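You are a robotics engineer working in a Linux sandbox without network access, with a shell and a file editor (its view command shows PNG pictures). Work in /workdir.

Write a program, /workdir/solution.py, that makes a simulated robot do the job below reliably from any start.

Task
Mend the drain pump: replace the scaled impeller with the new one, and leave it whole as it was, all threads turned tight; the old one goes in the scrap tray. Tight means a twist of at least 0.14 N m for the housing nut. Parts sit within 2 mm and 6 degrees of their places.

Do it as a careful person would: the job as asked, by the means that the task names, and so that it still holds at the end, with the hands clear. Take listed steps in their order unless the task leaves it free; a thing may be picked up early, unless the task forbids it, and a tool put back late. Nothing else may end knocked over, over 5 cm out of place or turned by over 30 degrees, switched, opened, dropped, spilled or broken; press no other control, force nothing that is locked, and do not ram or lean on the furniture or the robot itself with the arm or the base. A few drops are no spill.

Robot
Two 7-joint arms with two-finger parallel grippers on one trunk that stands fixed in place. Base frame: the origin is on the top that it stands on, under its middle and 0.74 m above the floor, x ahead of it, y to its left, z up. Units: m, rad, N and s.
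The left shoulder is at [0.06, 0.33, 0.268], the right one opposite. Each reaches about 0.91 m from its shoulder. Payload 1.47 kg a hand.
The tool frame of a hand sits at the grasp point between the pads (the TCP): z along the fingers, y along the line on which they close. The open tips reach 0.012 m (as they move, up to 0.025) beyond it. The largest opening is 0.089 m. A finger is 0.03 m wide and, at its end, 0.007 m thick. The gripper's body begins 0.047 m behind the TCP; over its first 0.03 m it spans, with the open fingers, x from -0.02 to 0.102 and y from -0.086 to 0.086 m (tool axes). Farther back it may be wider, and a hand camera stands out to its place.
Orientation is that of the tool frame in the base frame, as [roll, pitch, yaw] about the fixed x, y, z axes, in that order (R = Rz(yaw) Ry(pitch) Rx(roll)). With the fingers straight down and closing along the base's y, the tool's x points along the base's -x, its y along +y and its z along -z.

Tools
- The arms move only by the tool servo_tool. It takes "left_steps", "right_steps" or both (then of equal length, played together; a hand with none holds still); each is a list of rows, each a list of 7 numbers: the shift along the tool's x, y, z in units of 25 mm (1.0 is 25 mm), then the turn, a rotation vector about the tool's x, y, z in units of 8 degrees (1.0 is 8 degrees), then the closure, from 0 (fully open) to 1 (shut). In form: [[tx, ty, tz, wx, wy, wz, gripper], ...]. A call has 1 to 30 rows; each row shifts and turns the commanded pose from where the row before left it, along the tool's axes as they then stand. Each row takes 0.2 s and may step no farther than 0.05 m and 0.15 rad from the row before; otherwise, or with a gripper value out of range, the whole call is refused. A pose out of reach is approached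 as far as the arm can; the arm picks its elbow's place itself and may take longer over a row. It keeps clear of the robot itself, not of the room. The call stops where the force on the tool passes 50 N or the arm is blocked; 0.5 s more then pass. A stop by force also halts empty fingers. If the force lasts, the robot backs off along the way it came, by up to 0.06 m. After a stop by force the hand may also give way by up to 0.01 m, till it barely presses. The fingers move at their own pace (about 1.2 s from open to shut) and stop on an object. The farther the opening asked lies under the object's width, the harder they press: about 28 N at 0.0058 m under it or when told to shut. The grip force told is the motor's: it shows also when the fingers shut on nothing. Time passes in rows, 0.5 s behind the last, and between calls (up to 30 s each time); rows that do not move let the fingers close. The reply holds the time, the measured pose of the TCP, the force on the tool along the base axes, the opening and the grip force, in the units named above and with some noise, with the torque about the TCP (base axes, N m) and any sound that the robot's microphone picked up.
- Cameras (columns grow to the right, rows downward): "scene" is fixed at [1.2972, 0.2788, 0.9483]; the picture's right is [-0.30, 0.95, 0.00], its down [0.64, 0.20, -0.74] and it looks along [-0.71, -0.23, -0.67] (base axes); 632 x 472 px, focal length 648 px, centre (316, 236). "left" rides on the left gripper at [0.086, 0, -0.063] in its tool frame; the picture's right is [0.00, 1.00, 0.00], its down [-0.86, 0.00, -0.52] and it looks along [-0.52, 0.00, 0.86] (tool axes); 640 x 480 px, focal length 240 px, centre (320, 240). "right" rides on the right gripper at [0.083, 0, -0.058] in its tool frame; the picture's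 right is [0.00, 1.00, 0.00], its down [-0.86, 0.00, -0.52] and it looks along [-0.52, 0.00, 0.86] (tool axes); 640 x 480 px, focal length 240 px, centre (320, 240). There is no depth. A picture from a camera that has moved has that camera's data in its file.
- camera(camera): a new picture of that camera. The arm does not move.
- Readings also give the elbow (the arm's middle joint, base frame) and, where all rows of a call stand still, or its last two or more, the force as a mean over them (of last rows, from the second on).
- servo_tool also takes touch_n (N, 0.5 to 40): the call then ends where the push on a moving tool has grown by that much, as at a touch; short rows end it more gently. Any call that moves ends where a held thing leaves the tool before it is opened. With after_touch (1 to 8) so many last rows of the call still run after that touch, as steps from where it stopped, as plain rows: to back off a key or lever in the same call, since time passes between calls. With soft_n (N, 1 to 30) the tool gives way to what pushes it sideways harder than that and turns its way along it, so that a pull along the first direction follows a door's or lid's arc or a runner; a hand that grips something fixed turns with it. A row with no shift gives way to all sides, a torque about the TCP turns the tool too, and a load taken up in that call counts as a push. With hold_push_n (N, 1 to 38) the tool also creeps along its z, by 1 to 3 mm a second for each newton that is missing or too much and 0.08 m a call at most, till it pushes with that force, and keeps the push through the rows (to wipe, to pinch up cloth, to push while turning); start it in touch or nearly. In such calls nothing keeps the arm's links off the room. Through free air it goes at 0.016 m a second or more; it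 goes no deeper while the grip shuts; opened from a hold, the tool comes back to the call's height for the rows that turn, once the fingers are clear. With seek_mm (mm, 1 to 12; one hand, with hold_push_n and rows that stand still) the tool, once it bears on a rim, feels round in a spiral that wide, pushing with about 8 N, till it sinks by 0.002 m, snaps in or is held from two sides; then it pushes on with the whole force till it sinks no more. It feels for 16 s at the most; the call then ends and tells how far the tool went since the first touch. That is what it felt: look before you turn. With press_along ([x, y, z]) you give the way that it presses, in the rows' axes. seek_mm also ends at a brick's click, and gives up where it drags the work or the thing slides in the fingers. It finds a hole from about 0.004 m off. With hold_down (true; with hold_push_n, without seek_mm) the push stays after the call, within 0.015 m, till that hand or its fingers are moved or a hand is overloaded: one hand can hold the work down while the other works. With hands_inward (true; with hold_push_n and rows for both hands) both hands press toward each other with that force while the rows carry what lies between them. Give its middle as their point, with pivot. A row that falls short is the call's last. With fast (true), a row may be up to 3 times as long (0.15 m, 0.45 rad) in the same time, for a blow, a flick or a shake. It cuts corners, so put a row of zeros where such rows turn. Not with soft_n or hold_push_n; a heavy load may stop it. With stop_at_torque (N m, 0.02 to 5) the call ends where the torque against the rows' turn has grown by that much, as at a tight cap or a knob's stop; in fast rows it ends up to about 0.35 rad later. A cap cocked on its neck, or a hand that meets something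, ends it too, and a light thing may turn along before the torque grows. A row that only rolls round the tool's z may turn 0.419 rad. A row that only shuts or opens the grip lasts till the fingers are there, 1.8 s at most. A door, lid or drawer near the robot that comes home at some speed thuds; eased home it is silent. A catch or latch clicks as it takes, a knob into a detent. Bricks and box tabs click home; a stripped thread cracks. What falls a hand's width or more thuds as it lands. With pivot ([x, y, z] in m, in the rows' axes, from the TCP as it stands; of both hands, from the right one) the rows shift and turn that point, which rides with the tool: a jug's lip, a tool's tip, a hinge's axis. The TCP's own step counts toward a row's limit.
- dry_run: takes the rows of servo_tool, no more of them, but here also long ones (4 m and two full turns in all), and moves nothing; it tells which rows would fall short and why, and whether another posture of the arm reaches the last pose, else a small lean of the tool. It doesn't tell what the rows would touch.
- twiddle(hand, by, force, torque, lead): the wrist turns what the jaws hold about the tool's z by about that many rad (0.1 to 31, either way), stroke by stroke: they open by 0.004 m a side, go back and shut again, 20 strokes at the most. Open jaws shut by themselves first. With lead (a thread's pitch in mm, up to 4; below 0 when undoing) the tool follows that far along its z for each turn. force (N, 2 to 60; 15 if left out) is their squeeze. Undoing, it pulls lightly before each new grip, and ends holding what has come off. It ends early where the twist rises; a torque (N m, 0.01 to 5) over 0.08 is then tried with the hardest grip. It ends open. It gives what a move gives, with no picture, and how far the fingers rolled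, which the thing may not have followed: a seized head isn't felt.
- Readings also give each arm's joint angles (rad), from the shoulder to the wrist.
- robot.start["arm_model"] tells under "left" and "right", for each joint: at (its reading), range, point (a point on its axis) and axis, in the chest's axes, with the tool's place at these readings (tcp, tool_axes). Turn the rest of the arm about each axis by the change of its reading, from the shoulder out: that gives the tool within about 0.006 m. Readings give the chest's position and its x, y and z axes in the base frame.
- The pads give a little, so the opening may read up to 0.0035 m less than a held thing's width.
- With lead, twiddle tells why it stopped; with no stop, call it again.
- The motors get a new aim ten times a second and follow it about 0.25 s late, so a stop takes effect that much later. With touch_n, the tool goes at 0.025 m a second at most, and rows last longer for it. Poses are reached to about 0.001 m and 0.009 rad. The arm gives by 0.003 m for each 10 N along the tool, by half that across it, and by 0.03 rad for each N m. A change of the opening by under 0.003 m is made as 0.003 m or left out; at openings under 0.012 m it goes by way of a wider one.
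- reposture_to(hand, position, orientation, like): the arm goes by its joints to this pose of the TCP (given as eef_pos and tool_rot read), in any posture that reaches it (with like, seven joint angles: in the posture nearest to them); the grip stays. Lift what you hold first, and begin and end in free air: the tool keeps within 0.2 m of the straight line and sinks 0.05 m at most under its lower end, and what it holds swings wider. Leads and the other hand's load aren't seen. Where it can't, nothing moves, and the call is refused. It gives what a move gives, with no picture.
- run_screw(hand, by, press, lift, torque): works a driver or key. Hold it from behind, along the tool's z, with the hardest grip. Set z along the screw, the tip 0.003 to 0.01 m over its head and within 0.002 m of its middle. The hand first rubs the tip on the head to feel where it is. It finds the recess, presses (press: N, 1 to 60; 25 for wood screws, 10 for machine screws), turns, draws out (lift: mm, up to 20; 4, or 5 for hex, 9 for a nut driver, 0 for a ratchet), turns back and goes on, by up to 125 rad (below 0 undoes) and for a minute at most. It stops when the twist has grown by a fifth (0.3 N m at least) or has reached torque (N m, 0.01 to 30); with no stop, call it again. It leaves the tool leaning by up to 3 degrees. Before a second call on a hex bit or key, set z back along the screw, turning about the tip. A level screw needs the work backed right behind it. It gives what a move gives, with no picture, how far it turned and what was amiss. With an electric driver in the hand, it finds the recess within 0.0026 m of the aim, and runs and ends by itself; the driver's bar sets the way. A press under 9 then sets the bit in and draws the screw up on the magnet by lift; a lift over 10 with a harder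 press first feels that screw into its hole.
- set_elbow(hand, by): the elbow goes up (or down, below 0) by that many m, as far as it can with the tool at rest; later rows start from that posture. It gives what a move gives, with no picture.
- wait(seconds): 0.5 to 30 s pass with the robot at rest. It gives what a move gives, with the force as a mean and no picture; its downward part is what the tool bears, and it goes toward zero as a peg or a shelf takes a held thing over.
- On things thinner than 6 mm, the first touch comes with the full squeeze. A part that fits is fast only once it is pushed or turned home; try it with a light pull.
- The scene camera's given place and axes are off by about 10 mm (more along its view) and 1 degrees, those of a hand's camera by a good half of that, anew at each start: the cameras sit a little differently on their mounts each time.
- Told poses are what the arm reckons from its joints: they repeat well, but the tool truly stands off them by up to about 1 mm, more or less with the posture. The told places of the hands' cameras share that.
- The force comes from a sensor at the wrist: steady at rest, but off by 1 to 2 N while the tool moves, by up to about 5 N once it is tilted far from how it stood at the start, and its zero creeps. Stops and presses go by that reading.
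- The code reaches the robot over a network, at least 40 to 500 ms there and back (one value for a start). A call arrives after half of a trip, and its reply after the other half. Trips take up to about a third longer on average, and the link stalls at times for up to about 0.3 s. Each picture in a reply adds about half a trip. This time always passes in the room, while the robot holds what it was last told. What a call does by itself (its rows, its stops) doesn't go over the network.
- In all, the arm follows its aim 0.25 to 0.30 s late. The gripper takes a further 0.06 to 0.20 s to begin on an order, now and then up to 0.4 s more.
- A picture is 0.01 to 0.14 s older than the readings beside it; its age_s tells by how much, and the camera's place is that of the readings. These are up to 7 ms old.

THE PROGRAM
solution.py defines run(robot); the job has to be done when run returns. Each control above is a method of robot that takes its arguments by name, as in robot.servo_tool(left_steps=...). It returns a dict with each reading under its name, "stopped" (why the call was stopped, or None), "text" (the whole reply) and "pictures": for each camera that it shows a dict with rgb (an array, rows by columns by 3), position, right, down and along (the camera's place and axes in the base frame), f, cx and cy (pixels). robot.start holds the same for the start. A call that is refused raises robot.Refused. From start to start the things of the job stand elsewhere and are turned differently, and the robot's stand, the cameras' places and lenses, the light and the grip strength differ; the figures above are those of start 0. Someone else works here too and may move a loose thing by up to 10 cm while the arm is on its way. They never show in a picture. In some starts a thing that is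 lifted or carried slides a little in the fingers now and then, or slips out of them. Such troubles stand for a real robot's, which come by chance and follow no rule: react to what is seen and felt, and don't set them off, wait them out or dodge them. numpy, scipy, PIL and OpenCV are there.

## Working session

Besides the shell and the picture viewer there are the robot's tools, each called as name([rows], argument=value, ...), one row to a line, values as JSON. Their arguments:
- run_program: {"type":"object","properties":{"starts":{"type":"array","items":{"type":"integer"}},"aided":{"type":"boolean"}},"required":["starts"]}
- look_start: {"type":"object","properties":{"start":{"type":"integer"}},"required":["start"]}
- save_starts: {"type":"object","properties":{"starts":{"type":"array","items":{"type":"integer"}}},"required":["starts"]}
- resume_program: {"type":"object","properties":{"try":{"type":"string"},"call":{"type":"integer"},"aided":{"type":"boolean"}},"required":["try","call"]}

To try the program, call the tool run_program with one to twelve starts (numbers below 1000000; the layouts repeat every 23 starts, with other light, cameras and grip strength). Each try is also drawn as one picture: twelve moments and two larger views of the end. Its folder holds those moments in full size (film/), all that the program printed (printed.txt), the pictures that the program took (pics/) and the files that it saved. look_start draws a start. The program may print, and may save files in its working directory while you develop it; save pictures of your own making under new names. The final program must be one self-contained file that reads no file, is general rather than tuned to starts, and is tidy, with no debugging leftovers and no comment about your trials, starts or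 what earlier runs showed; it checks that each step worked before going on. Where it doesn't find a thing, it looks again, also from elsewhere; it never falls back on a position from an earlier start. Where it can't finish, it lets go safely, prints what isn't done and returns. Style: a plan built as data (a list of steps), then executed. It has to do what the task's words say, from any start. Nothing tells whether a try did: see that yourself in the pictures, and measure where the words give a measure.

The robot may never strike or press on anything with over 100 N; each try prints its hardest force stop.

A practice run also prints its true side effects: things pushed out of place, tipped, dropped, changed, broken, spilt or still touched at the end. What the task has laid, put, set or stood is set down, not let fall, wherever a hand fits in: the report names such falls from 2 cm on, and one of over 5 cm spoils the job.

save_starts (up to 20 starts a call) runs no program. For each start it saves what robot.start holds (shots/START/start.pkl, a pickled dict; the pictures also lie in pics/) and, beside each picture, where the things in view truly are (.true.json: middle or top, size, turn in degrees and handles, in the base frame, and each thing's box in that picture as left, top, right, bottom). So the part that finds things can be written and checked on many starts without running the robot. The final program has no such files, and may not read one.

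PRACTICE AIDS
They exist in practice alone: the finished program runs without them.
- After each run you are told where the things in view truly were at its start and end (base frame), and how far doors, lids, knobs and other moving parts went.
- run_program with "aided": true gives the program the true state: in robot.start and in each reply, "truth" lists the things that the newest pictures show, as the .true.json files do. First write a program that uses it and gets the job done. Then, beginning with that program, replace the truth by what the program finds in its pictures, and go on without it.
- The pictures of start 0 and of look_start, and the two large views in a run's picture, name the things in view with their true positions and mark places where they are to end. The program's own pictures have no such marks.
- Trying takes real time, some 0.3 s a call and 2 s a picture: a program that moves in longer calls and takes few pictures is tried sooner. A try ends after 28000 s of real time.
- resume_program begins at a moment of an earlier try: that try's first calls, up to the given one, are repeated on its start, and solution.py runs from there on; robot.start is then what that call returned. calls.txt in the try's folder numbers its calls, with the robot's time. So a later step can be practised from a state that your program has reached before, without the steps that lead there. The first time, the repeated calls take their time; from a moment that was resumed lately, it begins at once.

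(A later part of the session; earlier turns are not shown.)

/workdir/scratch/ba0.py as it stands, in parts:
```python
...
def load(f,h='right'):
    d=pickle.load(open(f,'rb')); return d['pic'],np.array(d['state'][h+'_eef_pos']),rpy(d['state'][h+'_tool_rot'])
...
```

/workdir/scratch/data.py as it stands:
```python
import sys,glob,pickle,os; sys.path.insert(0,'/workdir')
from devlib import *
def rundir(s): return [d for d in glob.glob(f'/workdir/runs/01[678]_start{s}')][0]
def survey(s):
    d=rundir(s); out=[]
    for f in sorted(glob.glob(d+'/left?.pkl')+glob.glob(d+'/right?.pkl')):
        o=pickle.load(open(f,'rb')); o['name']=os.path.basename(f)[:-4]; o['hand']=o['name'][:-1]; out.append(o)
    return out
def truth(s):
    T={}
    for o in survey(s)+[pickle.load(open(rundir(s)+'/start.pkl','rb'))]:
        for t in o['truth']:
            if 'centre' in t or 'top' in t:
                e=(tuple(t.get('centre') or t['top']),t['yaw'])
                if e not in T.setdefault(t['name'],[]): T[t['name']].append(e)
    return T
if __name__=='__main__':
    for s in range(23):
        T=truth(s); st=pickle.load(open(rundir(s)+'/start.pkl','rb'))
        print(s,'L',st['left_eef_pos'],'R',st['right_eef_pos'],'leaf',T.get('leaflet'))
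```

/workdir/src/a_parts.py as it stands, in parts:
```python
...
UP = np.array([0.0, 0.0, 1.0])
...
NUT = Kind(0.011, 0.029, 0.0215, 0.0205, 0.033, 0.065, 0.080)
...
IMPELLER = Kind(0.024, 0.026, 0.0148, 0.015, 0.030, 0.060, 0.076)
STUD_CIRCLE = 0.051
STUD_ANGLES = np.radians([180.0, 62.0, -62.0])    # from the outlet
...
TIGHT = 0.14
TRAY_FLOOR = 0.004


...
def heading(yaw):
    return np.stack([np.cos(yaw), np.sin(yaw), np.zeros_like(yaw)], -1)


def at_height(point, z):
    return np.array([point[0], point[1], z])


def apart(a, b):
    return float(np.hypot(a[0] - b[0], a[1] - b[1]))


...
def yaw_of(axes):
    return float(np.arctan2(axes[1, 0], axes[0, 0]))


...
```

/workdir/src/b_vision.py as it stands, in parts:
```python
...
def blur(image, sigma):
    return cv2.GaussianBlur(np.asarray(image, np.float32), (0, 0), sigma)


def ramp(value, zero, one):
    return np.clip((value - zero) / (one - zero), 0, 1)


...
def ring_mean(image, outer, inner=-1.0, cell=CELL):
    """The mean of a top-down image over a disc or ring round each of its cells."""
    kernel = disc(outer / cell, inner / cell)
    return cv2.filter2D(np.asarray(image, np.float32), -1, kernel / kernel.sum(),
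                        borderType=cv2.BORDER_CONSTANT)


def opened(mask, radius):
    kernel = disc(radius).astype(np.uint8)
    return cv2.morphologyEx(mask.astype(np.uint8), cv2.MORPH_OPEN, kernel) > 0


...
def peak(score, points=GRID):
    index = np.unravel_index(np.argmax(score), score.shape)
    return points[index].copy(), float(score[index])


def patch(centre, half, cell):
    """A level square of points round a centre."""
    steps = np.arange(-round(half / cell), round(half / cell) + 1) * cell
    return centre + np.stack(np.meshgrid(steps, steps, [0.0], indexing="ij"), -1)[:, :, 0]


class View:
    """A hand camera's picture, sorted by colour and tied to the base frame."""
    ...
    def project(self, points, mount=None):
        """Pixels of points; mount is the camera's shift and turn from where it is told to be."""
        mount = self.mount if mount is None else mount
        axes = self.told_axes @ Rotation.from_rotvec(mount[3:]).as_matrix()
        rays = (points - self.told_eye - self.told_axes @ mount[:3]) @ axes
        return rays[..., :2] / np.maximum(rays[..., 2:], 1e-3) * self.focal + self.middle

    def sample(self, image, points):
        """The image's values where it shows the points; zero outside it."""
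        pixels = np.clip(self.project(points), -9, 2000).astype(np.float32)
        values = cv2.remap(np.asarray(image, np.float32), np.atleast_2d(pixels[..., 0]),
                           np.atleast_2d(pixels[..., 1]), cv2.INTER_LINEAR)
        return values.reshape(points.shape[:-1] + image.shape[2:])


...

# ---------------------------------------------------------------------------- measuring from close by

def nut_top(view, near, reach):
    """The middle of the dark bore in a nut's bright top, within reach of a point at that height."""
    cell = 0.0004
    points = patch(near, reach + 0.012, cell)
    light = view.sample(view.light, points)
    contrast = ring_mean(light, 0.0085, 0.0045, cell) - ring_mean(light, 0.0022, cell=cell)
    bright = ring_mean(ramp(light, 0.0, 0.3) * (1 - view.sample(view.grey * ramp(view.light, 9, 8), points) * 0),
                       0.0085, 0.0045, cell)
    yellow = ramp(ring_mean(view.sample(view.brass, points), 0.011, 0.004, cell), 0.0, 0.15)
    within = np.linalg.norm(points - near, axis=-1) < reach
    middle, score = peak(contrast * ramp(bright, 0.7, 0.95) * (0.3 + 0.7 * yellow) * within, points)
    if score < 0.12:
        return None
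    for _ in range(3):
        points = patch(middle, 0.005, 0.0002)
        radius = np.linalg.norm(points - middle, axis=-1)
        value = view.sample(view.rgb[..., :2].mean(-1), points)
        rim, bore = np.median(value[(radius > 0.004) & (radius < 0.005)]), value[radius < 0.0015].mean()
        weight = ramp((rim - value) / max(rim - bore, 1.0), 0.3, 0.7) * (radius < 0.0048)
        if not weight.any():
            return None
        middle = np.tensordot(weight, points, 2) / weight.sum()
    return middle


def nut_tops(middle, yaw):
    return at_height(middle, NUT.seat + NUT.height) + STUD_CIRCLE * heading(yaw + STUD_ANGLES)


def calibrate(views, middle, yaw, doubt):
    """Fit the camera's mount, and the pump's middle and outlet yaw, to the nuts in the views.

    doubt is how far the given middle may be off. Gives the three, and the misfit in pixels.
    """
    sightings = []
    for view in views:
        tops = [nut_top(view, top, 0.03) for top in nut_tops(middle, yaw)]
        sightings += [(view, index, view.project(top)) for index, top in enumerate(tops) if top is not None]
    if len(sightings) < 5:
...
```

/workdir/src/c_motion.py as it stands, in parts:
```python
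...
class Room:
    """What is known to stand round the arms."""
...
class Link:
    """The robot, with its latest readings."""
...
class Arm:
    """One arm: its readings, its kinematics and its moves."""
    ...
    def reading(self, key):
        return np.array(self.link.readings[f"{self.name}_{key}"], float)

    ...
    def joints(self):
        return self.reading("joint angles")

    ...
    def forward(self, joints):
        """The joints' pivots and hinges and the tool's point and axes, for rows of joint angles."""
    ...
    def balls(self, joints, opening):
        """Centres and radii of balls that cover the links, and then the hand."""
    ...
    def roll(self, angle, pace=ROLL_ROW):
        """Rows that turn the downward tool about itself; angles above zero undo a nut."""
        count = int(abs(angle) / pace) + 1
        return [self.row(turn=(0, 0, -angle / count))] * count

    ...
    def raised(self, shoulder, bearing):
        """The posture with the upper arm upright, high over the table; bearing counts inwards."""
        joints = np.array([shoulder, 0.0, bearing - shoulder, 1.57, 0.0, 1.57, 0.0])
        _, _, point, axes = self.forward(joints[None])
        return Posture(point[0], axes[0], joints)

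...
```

View /workdir/start0/pics/000_scene.png

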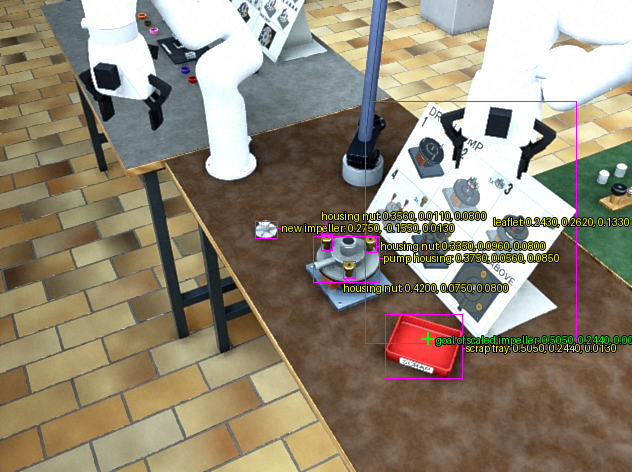

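```bash
cd /workdir && ls runs && ls runs/009_start0 runs/008_start0 runs/007_start0 runs/003_start0 runs/004_start0 | head -150 && cat scratch/grid.py && python3 -c "
import pickle
s=pickle.load(open('shots/0/start.pkl','rb'))
print(s.keys()); print(s['arm_model'])
import json
print(open('shots/0/pics/'+sorted(__import__('os').listdir('shots/0/pics'))[-1]).read()[:3000])
"
```

```text
003_start0
004_start0
005_start0
006_start0
007_start0
008_start0
009_start0
010_start0
011_start0
012_start0
013_start12
014_start12
015_start0
016_start0
016_start2
016_start7
016_start8
017_start1
017_start10
017_start11
017_start12
017_start13
017_start14
017_start15
017_start3
017_start4
017_start5
017_start6
017_start9
018_start16
018_start17
018_start18
018_start19
018_start20
018_start21
018_start22
runs/003_start0:
a0.pkl
a0.png
a1.pkl
a1.png
a2.pkl
a2.png
a3.pkl
a3.png
a4.pkl
a4.png
a5.pkl
a5.png
calls.txt
film
film.png
pics
printed.txt
s1.pkl
s1.png
s2.pkl
s2.png
solution.py

runs/004_start0:
c0.pkl
c0.png
c1.pkl
c1.png
c2.pkl
c2.png
c3.pkl
c3.png
c4.pkl
c4.png
c5.pkl
c5.png
c6.pkl
c6.png
c7.pkl
c7.png
calls.txt
d0.pkl
d0.png
d1.pkl
d1.png
e0.pkl
e0.png
e1.pkl
e1.png
e2.pkl
e2.png
e3.pkl
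e3.png
film
film.png
pics
printed.txt
s0.pkl
s0.png
s1.pkl
s1.png
solution.py

runs/007_start0:
calls.txt
film
film.png
h0.pkl
h0.png
h1.pkl
h1.png
h2.pkl
h2.png
h3.pkl
h3.png
h4.pkl
h4.png
p0.pkl
p0.png
p1.pkl
p1.png
pics
printed.txt
solution.py

runs/008_start0:
calls.txt
film
film.png
i0.pkl
i0.png
i1.pkl
i1.png
i2.pkl
i2.png
i3.pkl
i3.png
i4.pkl
i4.png
i5.pkl
i5.png
i6.pkl
i6.png
pics
printed.txt
solution.py

runs/009_start0:
calls.txt
film
film.png
n0.pkl
n0.png
n1.pkl
n1.png
n2.pkl
n2.png
n3.pkl
n3.png
n4.pkl
n4.png
n5.pkl
n5.png
n6.pkl
n6.png
n7.pkl
n7.png
n8.pkl
n8.png
pics
printed.txt
solution.py
import sys,cv2,numpy as np,os
# grid.py out ncol scale files...
out=sys.argv[1]; nc=int(sys.argv[2]); sc=float(sys.argv[3])
ims=[]
for f in sys.argv[4:]:
    box=None
    if '@' in f: f,b=f.split('@'); box=list(map(int,b.split(',')))
    im=cv2.imread(f)
    if box: im=im[box[1]:box[3],box[0]:box[2]]
    im=cv2.resize(im,None,fx=sc,fy=sc,interpolation=cv2.INTER_CUBIC if sc>1 else cv2.INTER_AREA)
    cv2.putText(im,os.path.basename(f)[:-4],(4,16),0,0.5,(0,255,255),1); ims.append(im)
H=max(i.shape[0] for i in ims);W=max(i.shape[1] for i in ims)
ims=[np.pad(i,((0,H-i.shape[0]),(0,W-i.shape[1]),(0,0))) for i in ims]
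while len(ims)%nc: ims.append(ims[0]*0)
cv2.imwrite(out,np.vstack([np.hstack(ims[i:i+nc]) for i in range(0,len(ims),nc)]))
dict_keys(['stopped', 'text', 'time_s', 'left_eef_pos', 'left_tool_rot', 'left_contact_force', 'left_torque', 'left_gripper_width', 'left_finger_force', 'left_joint angles', 'left_elbow', 'right_eef_pos', 'right_tool_rot', 'right_contact_force', 'right_torque', 'right_gripper_width', 'right_finger_force', 'right_joint angles', 'right_elbow', 'chest position', 'chest axes', 'pictures', 'arm_model'])
{'left': {'at': [1.52699, -0.87703, -0.83793, 1.99491, -0.62361, 1.77814, -2.37888], 'range': [[-3.05433, 3.05433], [-2.02458, 2.05949], [-3.05433, 3.05433], [-0.05236, 3.15905], [-3.05433, 3.05433], [-1.65806, 3.10669], [-3.05433, 3.05433]], 'point': [[0.06, 0.33, 0.0], [0.06, 0.33, 0.0], [0.0501, 0.5551, 0.1874], [0.0901, 0.5343, 0.2144], [0.3544, 0.3445, 0.3464], [0.3544, 0.3445, 0.3464], [0.4093, 0.292, 0.2494]], 'axis': [[0.0, 0.0, -1.0], [0.999, 0.0437, 0.0], [0.0336, -0.7681, -0.6394], [0.6476, 0.5041, -0.5715], [-0.7077, 0.676, -0.2056], [0.6907, 0.7231, 0.0001], [0.0002, -0.0002, 1.0]], 'slides': [False, False, False, False, False, False, False], 'tcp': [0.4093, 0.292, 0.0996], 'tool_axes': [[-1.0, -0.0002, 0.0002], [-0.0002, 1.0, 0.0002], [-0.0002, 0.0002, -1.0]]}, 'right': {'at': [1.31353, -0.71384, -0.88541, 1.98304, -0.53355, 1.64532, -2.61869], 'range': [[-3.05433, 3.05433], [-2.02458, 2.05949], [-3.05433, 3.05433], [-0.05236, 3.15905], [-3.05433, 3.05433], [-1.65806, 3.10669], [-3.05433, 3.05433]], 'point': [[0.06, -0.33, 0.0], [0.06, -0.33, 0.0], [0.0112, -0.5155, 0.2215], [0.0569, -0.5016, 0.2432], [0.3681, -0.368, 0.3361], [0.3681, -0.368, 0.3361], [0.4342, -0.33, 0.2393]], 'axis': [[0.0, 0.0, 1.0], [-0.9671, 0.2544, 0.0], [-0.1666, -0.6332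, 0.7558], [-0.4633, 0.7269, 0.5069], [0.8642, 0.4972, 0.0769], [-0.4987, 0.8668, -0.0001], [0.0022, 0.0011, -1.0]], 'slides': [False, False, False, False, False, False, False], 'tcp': [0.4345, -0.3298, 0.0895], 'tool_axes': [[-1.0, 0.0009, -0.0021], [0.0009, 1.0, 0.0011], [0.0022, 0.0011, -1.0]]}}
{"time_s": 0.0, "things": [{"name": "new impeller", "centre": [0.275, -0.155, 0.013], "size": [0.048, 0.048, 0.026], "yaw": -63.0, "tilt": 0, "foot_top_z": [0.0, 0.026], "box": [255, 221, 277, 238]}, {"name": "pump housing", "centre": [0.375, 0.056, 0.085], "size": [0.126, 0.138, 0.05], "yaw": 45.0, "tilt": 0, "foot_top_z": [0.06, 0.11], "box": [313, 236, 379, 282]}, {"name": "housing nut", "centre": [0.335, 0.096, 0.08], "size": [0.022, 0.022, 0.029], "yaw": 45.0, "tilt": 0, "foot_top_z": [0.065, 0.094], "box": [365, 236, 376, 252]}, {"name": "housing nut", "centre": [0.356, 0.011, 0.08], "size": [0.022, 0.022, 0.029], "yaw": 45.0, "tilt": 0, "foot_top_z": [0.065, 0.094], "box": [321, 234, 332, 250]}, {"name": "housing nut", "centre": [0.42, 0.075, 0.08], "size": [0.022, 0.022, 0.029], "yaw": 45.0, "tilt": 0, "foot_top_z": [0.065, 0.094], "box": [343, 261, 355, 278]}, {"name": "scrap tray", "top": [0.505, 0.244, 0.004], "size": [0.11, 0.09], "yaw": 84.0}, {"name": "leaflet", "centre": [0.243, 0.262, 0.133], "size": [0.42, 0.193, 0.265], "yaw": 45.0, "tilt": 0, "foot_top_z": [0.0, 0.265], "box": [365, 101, 576, 343]}, {"name": "scrap tray", "centre": [0.505, 0.244, 0.013], "size": [0.12, 0.1, 0.025], "yaw": 84.0, "tilt": 0, "foot_top_z": [0.0, 0.025], "box": [385, 314, 462, 378]}]}
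```

```bash
cd /workdir && python3 scratch/grid.py scratch/c.png 4 0.75 runs/004_start0/c0.png runs/004_start0/c3.png runs/007_start0/h0.png runs/007_start0/h2.png runs/007_start0/h4.png runs/007_start0/p0.png runs/008_start0/i0.png runs/008_start0/i2.png runs/008_start0/i4.png runs/008_start0/i6.png runs/009_start0/n1.png runs/009_start0/n5.png
```

```text
(no output)
```

View /workdir/scratch/c.png

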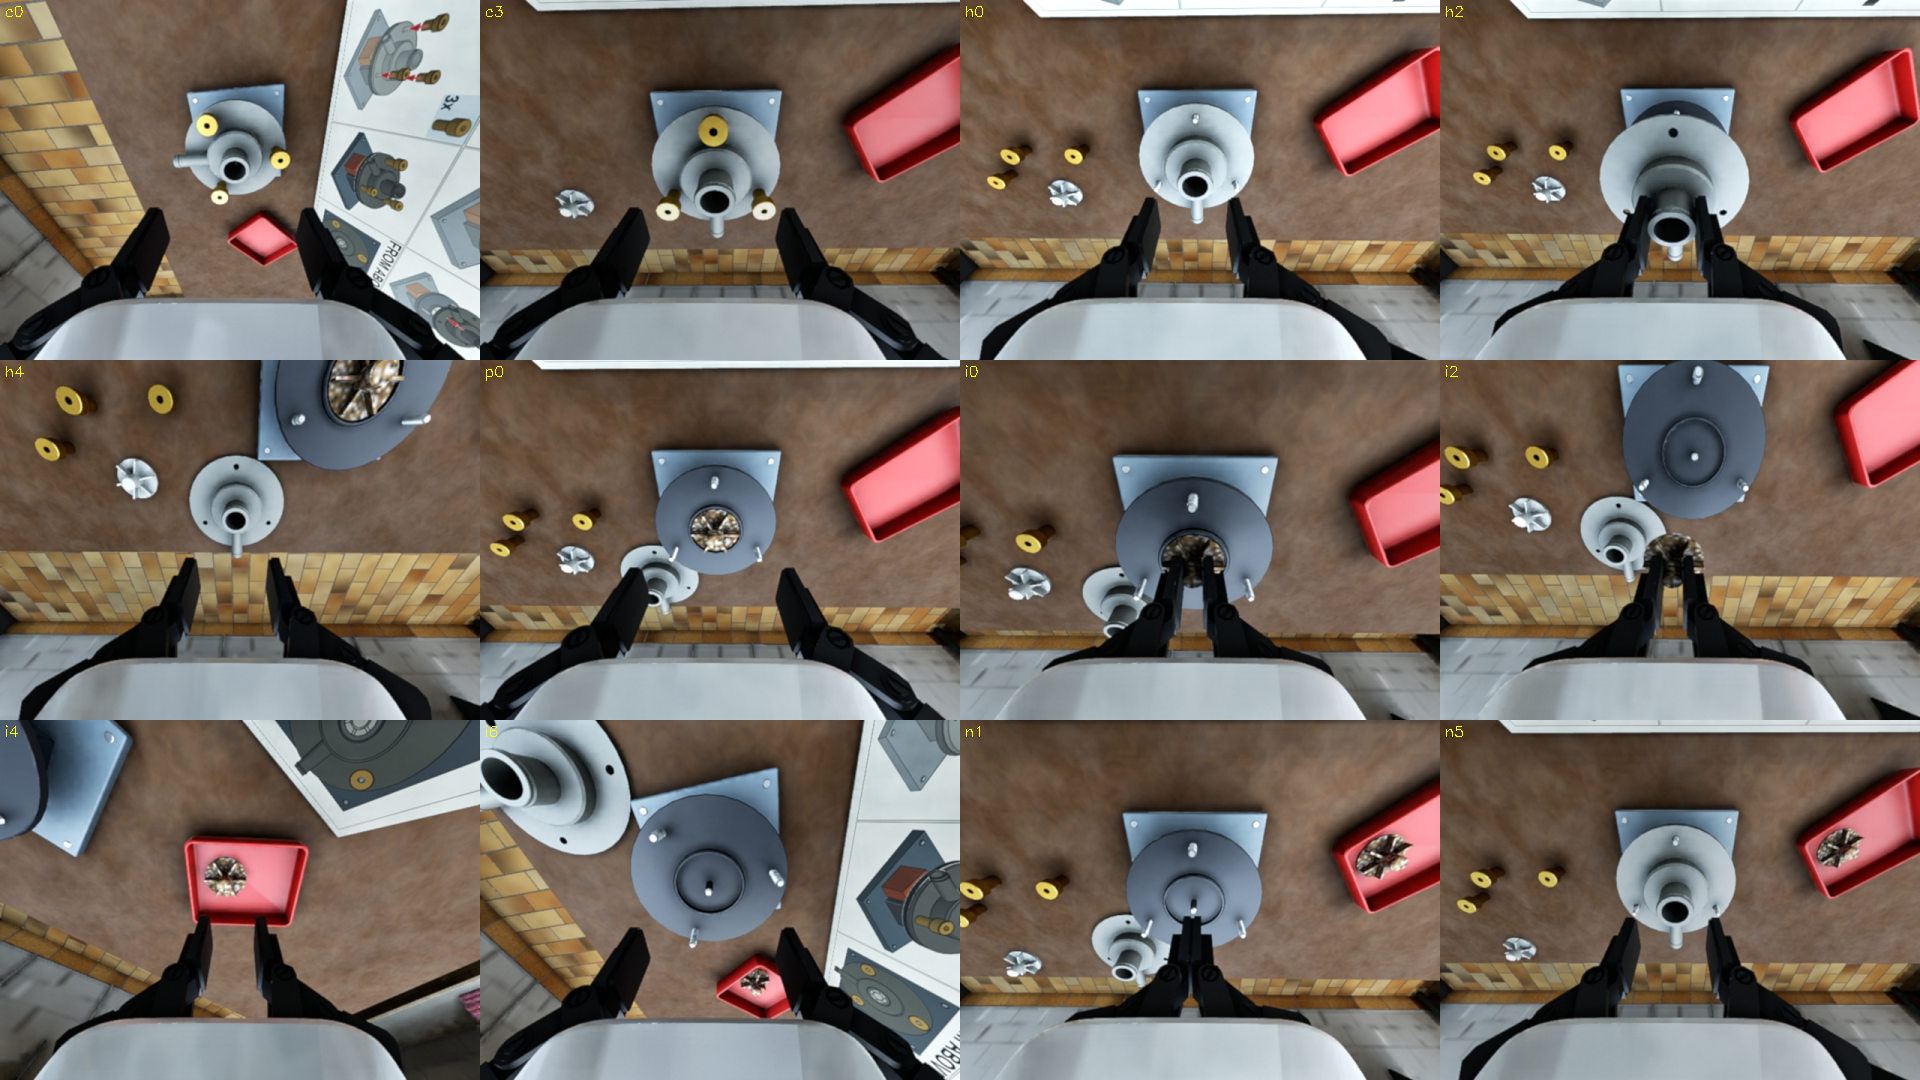

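```bash
cd /workdir && cat > build.sh <<'EOF'
#!/bin/sh
cd /workdir && cat src/a_parts.py src/b_vision.py src/c_motion.py $(ls src/d_job.py 2>/dev/null) > main.py && python3 -c "import main"
EOF
chmod +x build.sh && ./build.sh && cat > scratch/k1.py <<'EOF'
import sys,time; sys.path.insert(0,'/workdir'); sys.path.insert(0,'/workdir/scratch')
from main import *
import data,pickle
np.set_printoptions(precision=3,suppress=True,linewidth=200)
class R:
    Refused=Exception
def setup(s):
    r=R(); r.start=pickle.load(open(data.rundir(s)+'/start.pkl','rb'))
    link=Link(r); room=Room(); room.arms=[Arm(n,link,room) for n in('left','right')]
    return link,room
if __name__=='__main__':
  link,room=setup(0)
  for o in data.survey(0):
    a=room.arms[o['hand']=='right']; link.readings=o['state']
    pv,h,t,ax=a.forward(a.joints[None]); c,r=a.balls(a.joints[None],0.08)
    print(o['name'],a.joints,'fk err',(t[0]-a.point)*1e3,'elbow',pv[0,3]-a.reading('elbow'))
  for a in room.arms:
    p=a.raised(0.,0.); c,r=a.balls(p.joints[None],0.08); print(a.name,p.point,yaw_of(p.axes)); print(c[0,:13]); print(a.forward(p.joints[None])[1][0])
EOF
python3 scratch/k1.py
```

```text
left0 [ 1.161 -0.501  0.028  2.     0.01   1.639 -0.012] fk err [0.309 0.311 0.362] elbow [-0.  0.  0.]
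left1 [ 0.984  0.099 -0.091  1.501  0.01   1.539 -0.007] fk err [0.167 0.14  0.199] elbow [-0.001 -0.     0.   ]
left2 [ 0.204  0.098 -0.005  1.497  0.     1.546 -0.005] fk err [0.106 0.07  0.859] elbow [ 0. -0.  0.]
left3 [-0.578  0.098 -0.026  1.501  0.002  1.541 -0.005] fk err [ 0.454 -0.914 -0.127] elbow [-0.    -0.001  0.   ]
left4 [-1.447 -0.501 -0.037  1.998 -0.017  1.639  0.021] fk err [-0.601 -0.06   0.619] elbow [0. 0. 0.]
right0 [ 1.136 -0.499  0.047  1.998  0.019  1.642 -0.024] fk err [-0.104 -0.316  0.293] elbow [-0. -0.  0.]
right1 [ 0.962  0.101 -0.063  1.497  0.003  1.543  0.   ] fk err [-0.391  0.223  0.53 ] elbow [-0.001  0.     0.   ]
right2 [ 0.197  0.103  0.003  1.494  0.002  1.546 -0.003] fk err [-0.023 -0.273  0.063] elbow [-0.001  0.    -0.   ]
right3 [-0.438  0.098 -0.176  1.504  0.019  1.536 -0.017] fk err [0.53  0.427 0.337] elbow [ 0. -0. -0.]
right4 [-1.447 -0.497 -0.037  1.993 -0.017  1.646  0.019] fk err [-0.144 -0.09   0.005] elbow [-0.001 -0.    -0.   ]
left [0.531 0.33  0.392] -5.6822223656433704e-05
[[0.06  0.245 0.268]
 [0.112 0.39  0.561]
 [0.078 0.33  0.371]
 [0.096 0.33  0.473]
 [0.112 0.33  0.561]
 [0.115 0.33  0.639]
 [0.185 0.33  0.639]
 [0.255 0.33  0.639]
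 [0.325 0.33  0.639]
 [0.39  0.33  0.639]
 [0.455 0.33  0.639]
 [0.531 0.33  0.602]
 [0.531 0.33  0.552]]
[[ 0.     0.    -1.   ]
 [ 0.     1.     0.   ]
 [ 0.     0.    -1.   ]
 [ 0.     1.     0.   ]
 [-1.     0.    -0.001]
 [ 0.     1.     0.   ]
 [-0.002 -0.     1.   ]]
right [ 0.531 -0.33   0.392] -6.649145073735139e-07
[[ 0.06  -0.245  0.268]
 [ 0.112 -0.39   0.561]
 [ 0.078 -0.33   0.371]
 [ 0.096 -0.33   0.473]
 [ 0.112 -0.33   0.561]
 [ 0.115 -0.33   0.639]
 [ 0.185 -0.33   0.639]
 [ 0.255 -0.33   0.639]
 [ 0.325 -0.33   0.639]
 [ 0.39  -0.33   0.639]
 [ 0.455 -0.33   0.639]
 [ 0.531 -0.33   0.602]
 [ 0.531 -0.33   0.552]]
[[ 0.     0.     1.   ]
 [-0.     1.     0.   ]
 [-0.     0.     1.   ]
 [-0.     1.    -0.   ]
 [ 1.     0.     0.001]
 [-0.     1.     0.   ]
 [ 0.002  0.    -1.   ]]
```

```bash
cd /workdir && python3 - <<'EOF'
s=open('src/b_vision.py').read()
i=s.index('# ---------------------------------------------------------------------------- measuring from close by')
s=s[:i]+'''# ---------------------------------------------------------------------------- measuring from close by
# Each locator gives the foot and the yaw of an upright part within reach of a point, or None.

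FINE = 0.0004


def fine_mean(image, outer, inner=-1.0):
    return ring_mean(image, outer, inner, FINE)


def rim_step(image, radius):
    """How much brighter a fine top-down image is just inside a circle than just outside it."""
    return fine_mean(image, radius, radius - 0.0016) - fine_mean(image, radius + 0.0016, radius)


def peak_near(score, points, near, reach):
    return peak(score * (np.hypot(points[..., 0] - near[0], points[..., 1] - near[1]) < reach), points)


def bore_middle(view, near, radius):
    """The middle of a dark bore in a bright level face."""
    for _ in range(3):
        points = patch(near, radius + 0.0025, FINE / 2)
        out = np.linalg.norm(points - near, axis=-1) - radius
        value = view.sample(view.rgb[..., :2].mean(-1), points)
        face, bore = np.median(value[(out > 0.0012) & (out < 0.0022)]), value[out < -radius / 2].mean()
        weight = ramp((face - value) / max(face - bore, 1.0), 0.3, 0.7) * (out < 0.002)
        if weight.any():
            near = np.tensordot(weight, points, 2) / weight.sum()
    return near


def locate_nut(view, near, reach):
    points = patch(near + NUT.height * UP, reach + 0.012, FINE)
    light = view.sample(view.light, points)
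    bore = fine_mean(light, 0.0085, 0.0045) - fine_mean(light, 0.0022)
    bright = ramp(fine_mean(ramp(light, 0.0, 0.3), 0.0085, 0.0045), 0.7, 0.95)
    brass = ramp(fine_mean(view.sample(view.brass, points), 0.011, 0.004), 0.0, 0.15)
    top, score = peak_near(bore * bright * (0.3 + 0.7 * brass), points, near, reach)
    return (bore_middle(view, top, 0.0027) - NUT.height * UP, 0.0) if score > 0.12 else None


def locate_housing(view, near, reach):
    points = patch(near + 0.005 * UP, reach + 0.07, FINE)
    flange = fine_mean(view.sample(view.pale, points), 0.06, 0.04)
    middle, score = peak_near(rim_step(view.sample(view.light, points), 0.063) * ramp(flange, 0.2, 0.5),
                              points, near, reach)
    if score < 0.1:
        return None
    yaws = np.radians(np.arange(0, 360, 0.5))
    holes = middle + STUD_CIRCLE * heading(yaws[:, None] + STUD_ANGLES)
    around = holes[..., None, :] + 0.0065 * heading(np.arange(8) * np.pi / 4)
    face = np.sort(view.sample(view.light, around.reshape(len(yaws), -1, 3)).reshape(-1, 3, 8))[..., 1]
    darkness = np.clip(face - view.sample(view.light, holes), 0, 0.8)
    outlet = middle + 0.012 * UP + np.linspace(0.05, 0.074, 7)[:, None] * heading(yaws)[:, None]
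    best = np.argmax(darkness.sum(1) + 0.3 * view.sample(view.pale, outlet).mean(1))
    seen = darkness[best] > 0.25
    if seen.sum() < 2:
        return None
    found = np.array([bore_middle(view, hole, 0.0035) for hole in holes[best, seen]])

    def misfit(guess):
        return (guess[:2] + STUD_CIRCLE * heading(guess[2] + STUD_ANGLES[seen])[:, :2] - found[:, :2]).ravel()

    x, y, yaw = least_squares(misfit, np.r_[middle[:2], yaws[best]], x_scale=1e-3).x
    return np.array([x, y, near[2]]), yaw


def locate_impeller(view, near, reach):
    points = patch(near + 0.0015 * UP, reach + 0.027, FINE)
    pale = view.sample(view.pale, points)
    rim = rim_step(view.sample(view.light, points), IMPELLER.radius) + rim_step(pale, IMPELLER.radius)
    middle, score = peak_near(rim * ramp(fine_mean(pale, 0.023), 0.1, 0.4), points, near, reach)
    if score < 0.2:
        return None
    foot = at_height(middle, near[2])
    yaws = np.radians(np.arange(360))
    vanes = foot + VANE_HEIGHT * UP + np.linspace(0.011, 0.022, 12)[:, None, None] * heading(yaws)
    light = view.sample(view.light, vanes).mean(0)
    edges = np.abs(np.roll(light, 2) - np.roll(light, -2)).reshape(6, -1).sum(0)
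    return foot, yaws[np.argmax(ndimage.gaussian_filter1d(edges, 3, mode="wrap"))]


def locate_scaled(view, near, reach):
    """The scaled impeller shows as a mottled disc on an even ground."""
    points = patch(near + 0.008 * UP, reach + 0.036, FINE)
    mottled = view.sample(ramp(np.abs(view.light - blur(view.light, 3)), 0.04, 0.15), points)
    middle, score = peak_near(fine_mean(mottled, 0.024) - fine_mean(mottled, 0.035, 0.028), points, near, reach)
    return (at_height(middle, near[2]), 0.0) if score > 0.25 else None


def locate_tray(view, near, reach):
    cell = 0.001
    points = patch(near + 0.02 * UP, reach + 0.09, cell)
    labels, _ = ndimage.label(opened(view.sample(view.red, points) > 0.5, 2))
    areas = np.bincount(labels.ravel())[1:] * cell ** 2
    if not (areas > 0.005).any():
        return None
    (x, y), sides, _ = cv2.minAreaRect((points[labels == 1 + np.argmax(areas)][:, :2] / cell).astype(np.float32))
    whole = np.abs(np.sort(sides) * cell - TRAY_SIZE).max() < 0.018
    return (np.array([x, y, 0.0]) * cell, 0.0) if whole else None


def nut_seats(middle, yaw):
    return at_height(middle, NUT.seat) + STUD_CIRCLE * heading(yaw + STUD_ANGLES)


def calibrate(views, middle, yaw, doubt):
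    """Fit the camera's mount, and the pump's middle and outlet yaw, to the nuts in the views.

    doubt is how far the given middle may be off. Gives the three, or None where they don't fit.
    """
    sightings = []
    for view in views:
        nuts = [locate_nut(view, seat, 0.04) for seat in nut_seats(middle, yaw)]
        sightings += [(view, index, view.project(nut[0] + NUT.height * UP)) for index, nut in enumerate(nuts) if nut]
    if len(sightings) < 8:
        return None

    def misfit(guess, turn):
        tops = np.roll(nut_seats(guess[6:8], guess[8]), turn, 0) + NUT.height * UP
        seen = [view.project(tops[index], guess[:6]) - pixel for view, index, pixel in sightings]
        return np.concatenate(seen + [guess[:3] * 20, guess[3:6] * 15, (guess[6:8] - middle[:2]) * 0.2 / doubt])

    fits = []
    for turn in range(3):
        start = np.r_[np.zeros(6), middle[:2], yaw + turn * 2 * np.pi / 3]
        fits.append(least_squares(misfit, start, args=(turn,), loss="soft_l1", f_scale=0.5, x_scale=1e-3))
    best = min(fits, key=lambda fit: fit.cost)
    if np.percentile(np.abs(best.fun[:2 * len(sightings)]), 75) > 1.0:
        return None
    return best.x[:6], at_height(best.x[6:8], 0.0), best.x[8]


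'''
open('src/b_vision.py','w').write(s)
s=open('src/a_parts.py').read()
s=s.replace("TRAY_FLOOR = 0.004\n","VANE_HEIGHT = 0.013\nTRAY_SIZE = (0.10, 0.12)\nTRAY_FLOOR = 0.004\n")
open('src/a_parts.py','w').write(s)
EOF
./build.sh && cat > scratch/l1.py <<'EOF'
import sys,time,glob,pickle; sys.path.insert(0,'/workdir')
from main import *
import main
np.set_printoptions(precision=4,suppress=True,linewidth=200)
L=lambda f: pickle.load(open(f,'rb'))
mount=np.zeros(6)
os_=[L(f) for f in sorted(glob.glob('runs/004_start0/c?.pkl'))]
t=time.time(); views=[View(o['pic'],mount) for o in os_]; print('t',time.time()-t)
for o in os_: print(o['state']['right_eef_pos'],o['state']['right_tool_rot'])
for sel in ([0,1,2,3,4,5,6,7],[0,2,3,5],[0,1,2],[1,4,6,7]):
    t=time.time(); r=calibrate([views[i] for i in sel],np.array([0.38,0.05,0]),np.radians(80),0.02); print(r,np.degrees(r[2]) if r else 0,time.time()-t)
r=calibrate(views,np.array([0.38,0.05,0]),np.radians(80),0.02); mount[:]=r[0]
for f in sorted(glob.glob('runs/00[789]_start0/*.pkl')):
    o=L(f); v=View(o['pic'],mount); out=[]
    for t in o['truth']:
        if 'centre' not in t or t['name']=='leaflet': continue
        loc={'housing nut':locate_nut,'pump housing':locate_housing,'new impeller':locate_impeller,'scaled impeller':locate_scaled,'scrap tray':locate_tray}.get(t['name'])
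        if not loc: print(t); continue
        foot=np.array(t['centre'][:2]+[t['foot_top_z'][0]])
        if t['name']=='pump housing': foot-=0.006*heading(np.radians(t['yaw']-90))
        if apart(foot,o['state']['right_eef_pos'])>0.11: continue
        g=loc(v,foot+[0.003,-0.002,0],0.02)
        out.append(f"{t['name'][-7:]} "+('None' if g is None else f"{np.round((g[0]-foot)[:2]*1e3,1)} y{np.degrees(g[1])-t['yaw']:.1f}"))
    print(f[-6:-4],np.array(o['state']['right_eef_pos']),' | '.join(out))
EOF
python3 scratch/l1.py
```

```text
t 0.1961362361907959
[0.3702, 0.0603, 0.2001] [3.138, 0.0, -2.442]
[0.3712, 0.0601, 0.1452] [-3.138, 0.0, -2.442]
[0.3702, 0.0604, 0.1451] [-3.14, -0.002, -3.14]
[0.3709, 0.0602, 0.145] [3.142, 0.0, 2.342]
[0.3708, 0.0606, 0.1451] [-3.14, -0.003, 1.543]
[0.3706, 0.0595, 0.1999] [3.138, 0.002, 1.543]
[0.3704, 0.0606, 0.1459] [-3.136, 0.0, 0.744]
[0.3709, 0.0602, 0.1449] [3.138, -0.005, 0.037]
(array([ 0.0054,  0.005 , -0.0198, -0.0036, -0.0011, -0.0001]), array([0.3707, 0.0605, 0.    ]), np.float64(5.494953684772489)) 314.8376547573238 2.0388684272766113
(array([ 0.0052,  0.0049, -0.0198, -0.0041, -0.0005, -0.0005]), array([0.3708, 0.0604, 0.    ]), np.float64(5.495472490997764)) 314.86738016441717 1.2012333869934082
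(array([ 0.0048,  0.0053, -0.0198, -0.0027,  0.0002, -0.0005]), array([0.3711, 0.0602, 0.    ]), np.float64(5.494974938736291)) 314.8388725197476 0.905534029006958
(array([ 0.0054,  0.005 , -0.0197, -0.0039, -0.0008,  0.0004]), array([0.3707, 0.0604, 0.    ]), np.float64(5.494460740140645)) 314.8094111103855 1.3001585006713867
h0 [0.3713 0.0616 0.1687] housing [-0.3 -0. ] y268.6 | mpeller [ 13.  -15.2] y-45.0
h1 [0.3711 0.0609 0.116 ] housing [ 0.2 -1.9] y35.1
h2 [0.3711 0.0608 0.1792] housing [ 0.3 -1. ] y152.6
h3 [ 0.3898 -0.0906  0.1794] housing [ 0.2 -0.7] y152.5
h4 [ 0.3899 -0.0908  0.1603] housing [-0.2  0.8] y269.8
p0 [0.3712 0.0613 0.1495] mpeller [-2.6  3.2] y-45.0
p1 [0.3712 0.0609 0.1247] mpeller [-3.8  0.8] y-45.0
i0 [0.3715 0.0607 0.0999] mpeller [-7.   7.2] y-45.0
i1 [0.3706 0.0605 0.1455] mpeller [-3.   0.4] y-45.0
i2 [ 0.4098 -0.0002  0.1594] housing [-0.5  0.6] y269.8 | mpeller [-1.   1.2] y-45.0
i3 [0.4002 0.0301 0.1297] mpeller [1.4 0.8] y-45.0
i4 [0.501  0.2355 0.1202] mpeller [-1.8  4. ] y-86.0 | ap tray [0.3 0.5] y-84.0
i5 [0.3873 0.039  0.0808] 
i6 [0.3908 0.0781 0.1146] 
n0 [ 0.2757 -0.1546  0.0508] mpeller [-1.8 -1.6] y99.0 | ing nut [-0.5 -0. ] y-105.0 | ing nut [0.4 0.1] y-5.0 | ing nut [ 0.4 -0.1] y-105.0
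n1 [0.3727 0.0611 0.1257] 
n2 [0.3712 0.0605 0.1009] 
n3 [0.371  0.0609 0.1601] 
n4 [0.3708 0.0617 0.1598] housing [ 0.  -0.2] y152.2
n5 [0.3704 0.06   0.1596] housing [-0.7  1.5] y267.9
n6 [ 0.2005 -0.1808  0.0452] mpeller [-0.6 -1.6] y121.0 | ing nut [-0.5 -0.8] y-105.0 | ing nut [ 0.2 -0.7] y-5.0
n7 [0.3343 0.097  0.1395] housing [0.1 0.8] y270.2 | ing nut [0.1 0.5] y-122.0
n8 [0.3351 0.0966 0.1227] housing [-3.5  2.4] y112.8 | ing nut [-0.3  0.4] y-111.0
```

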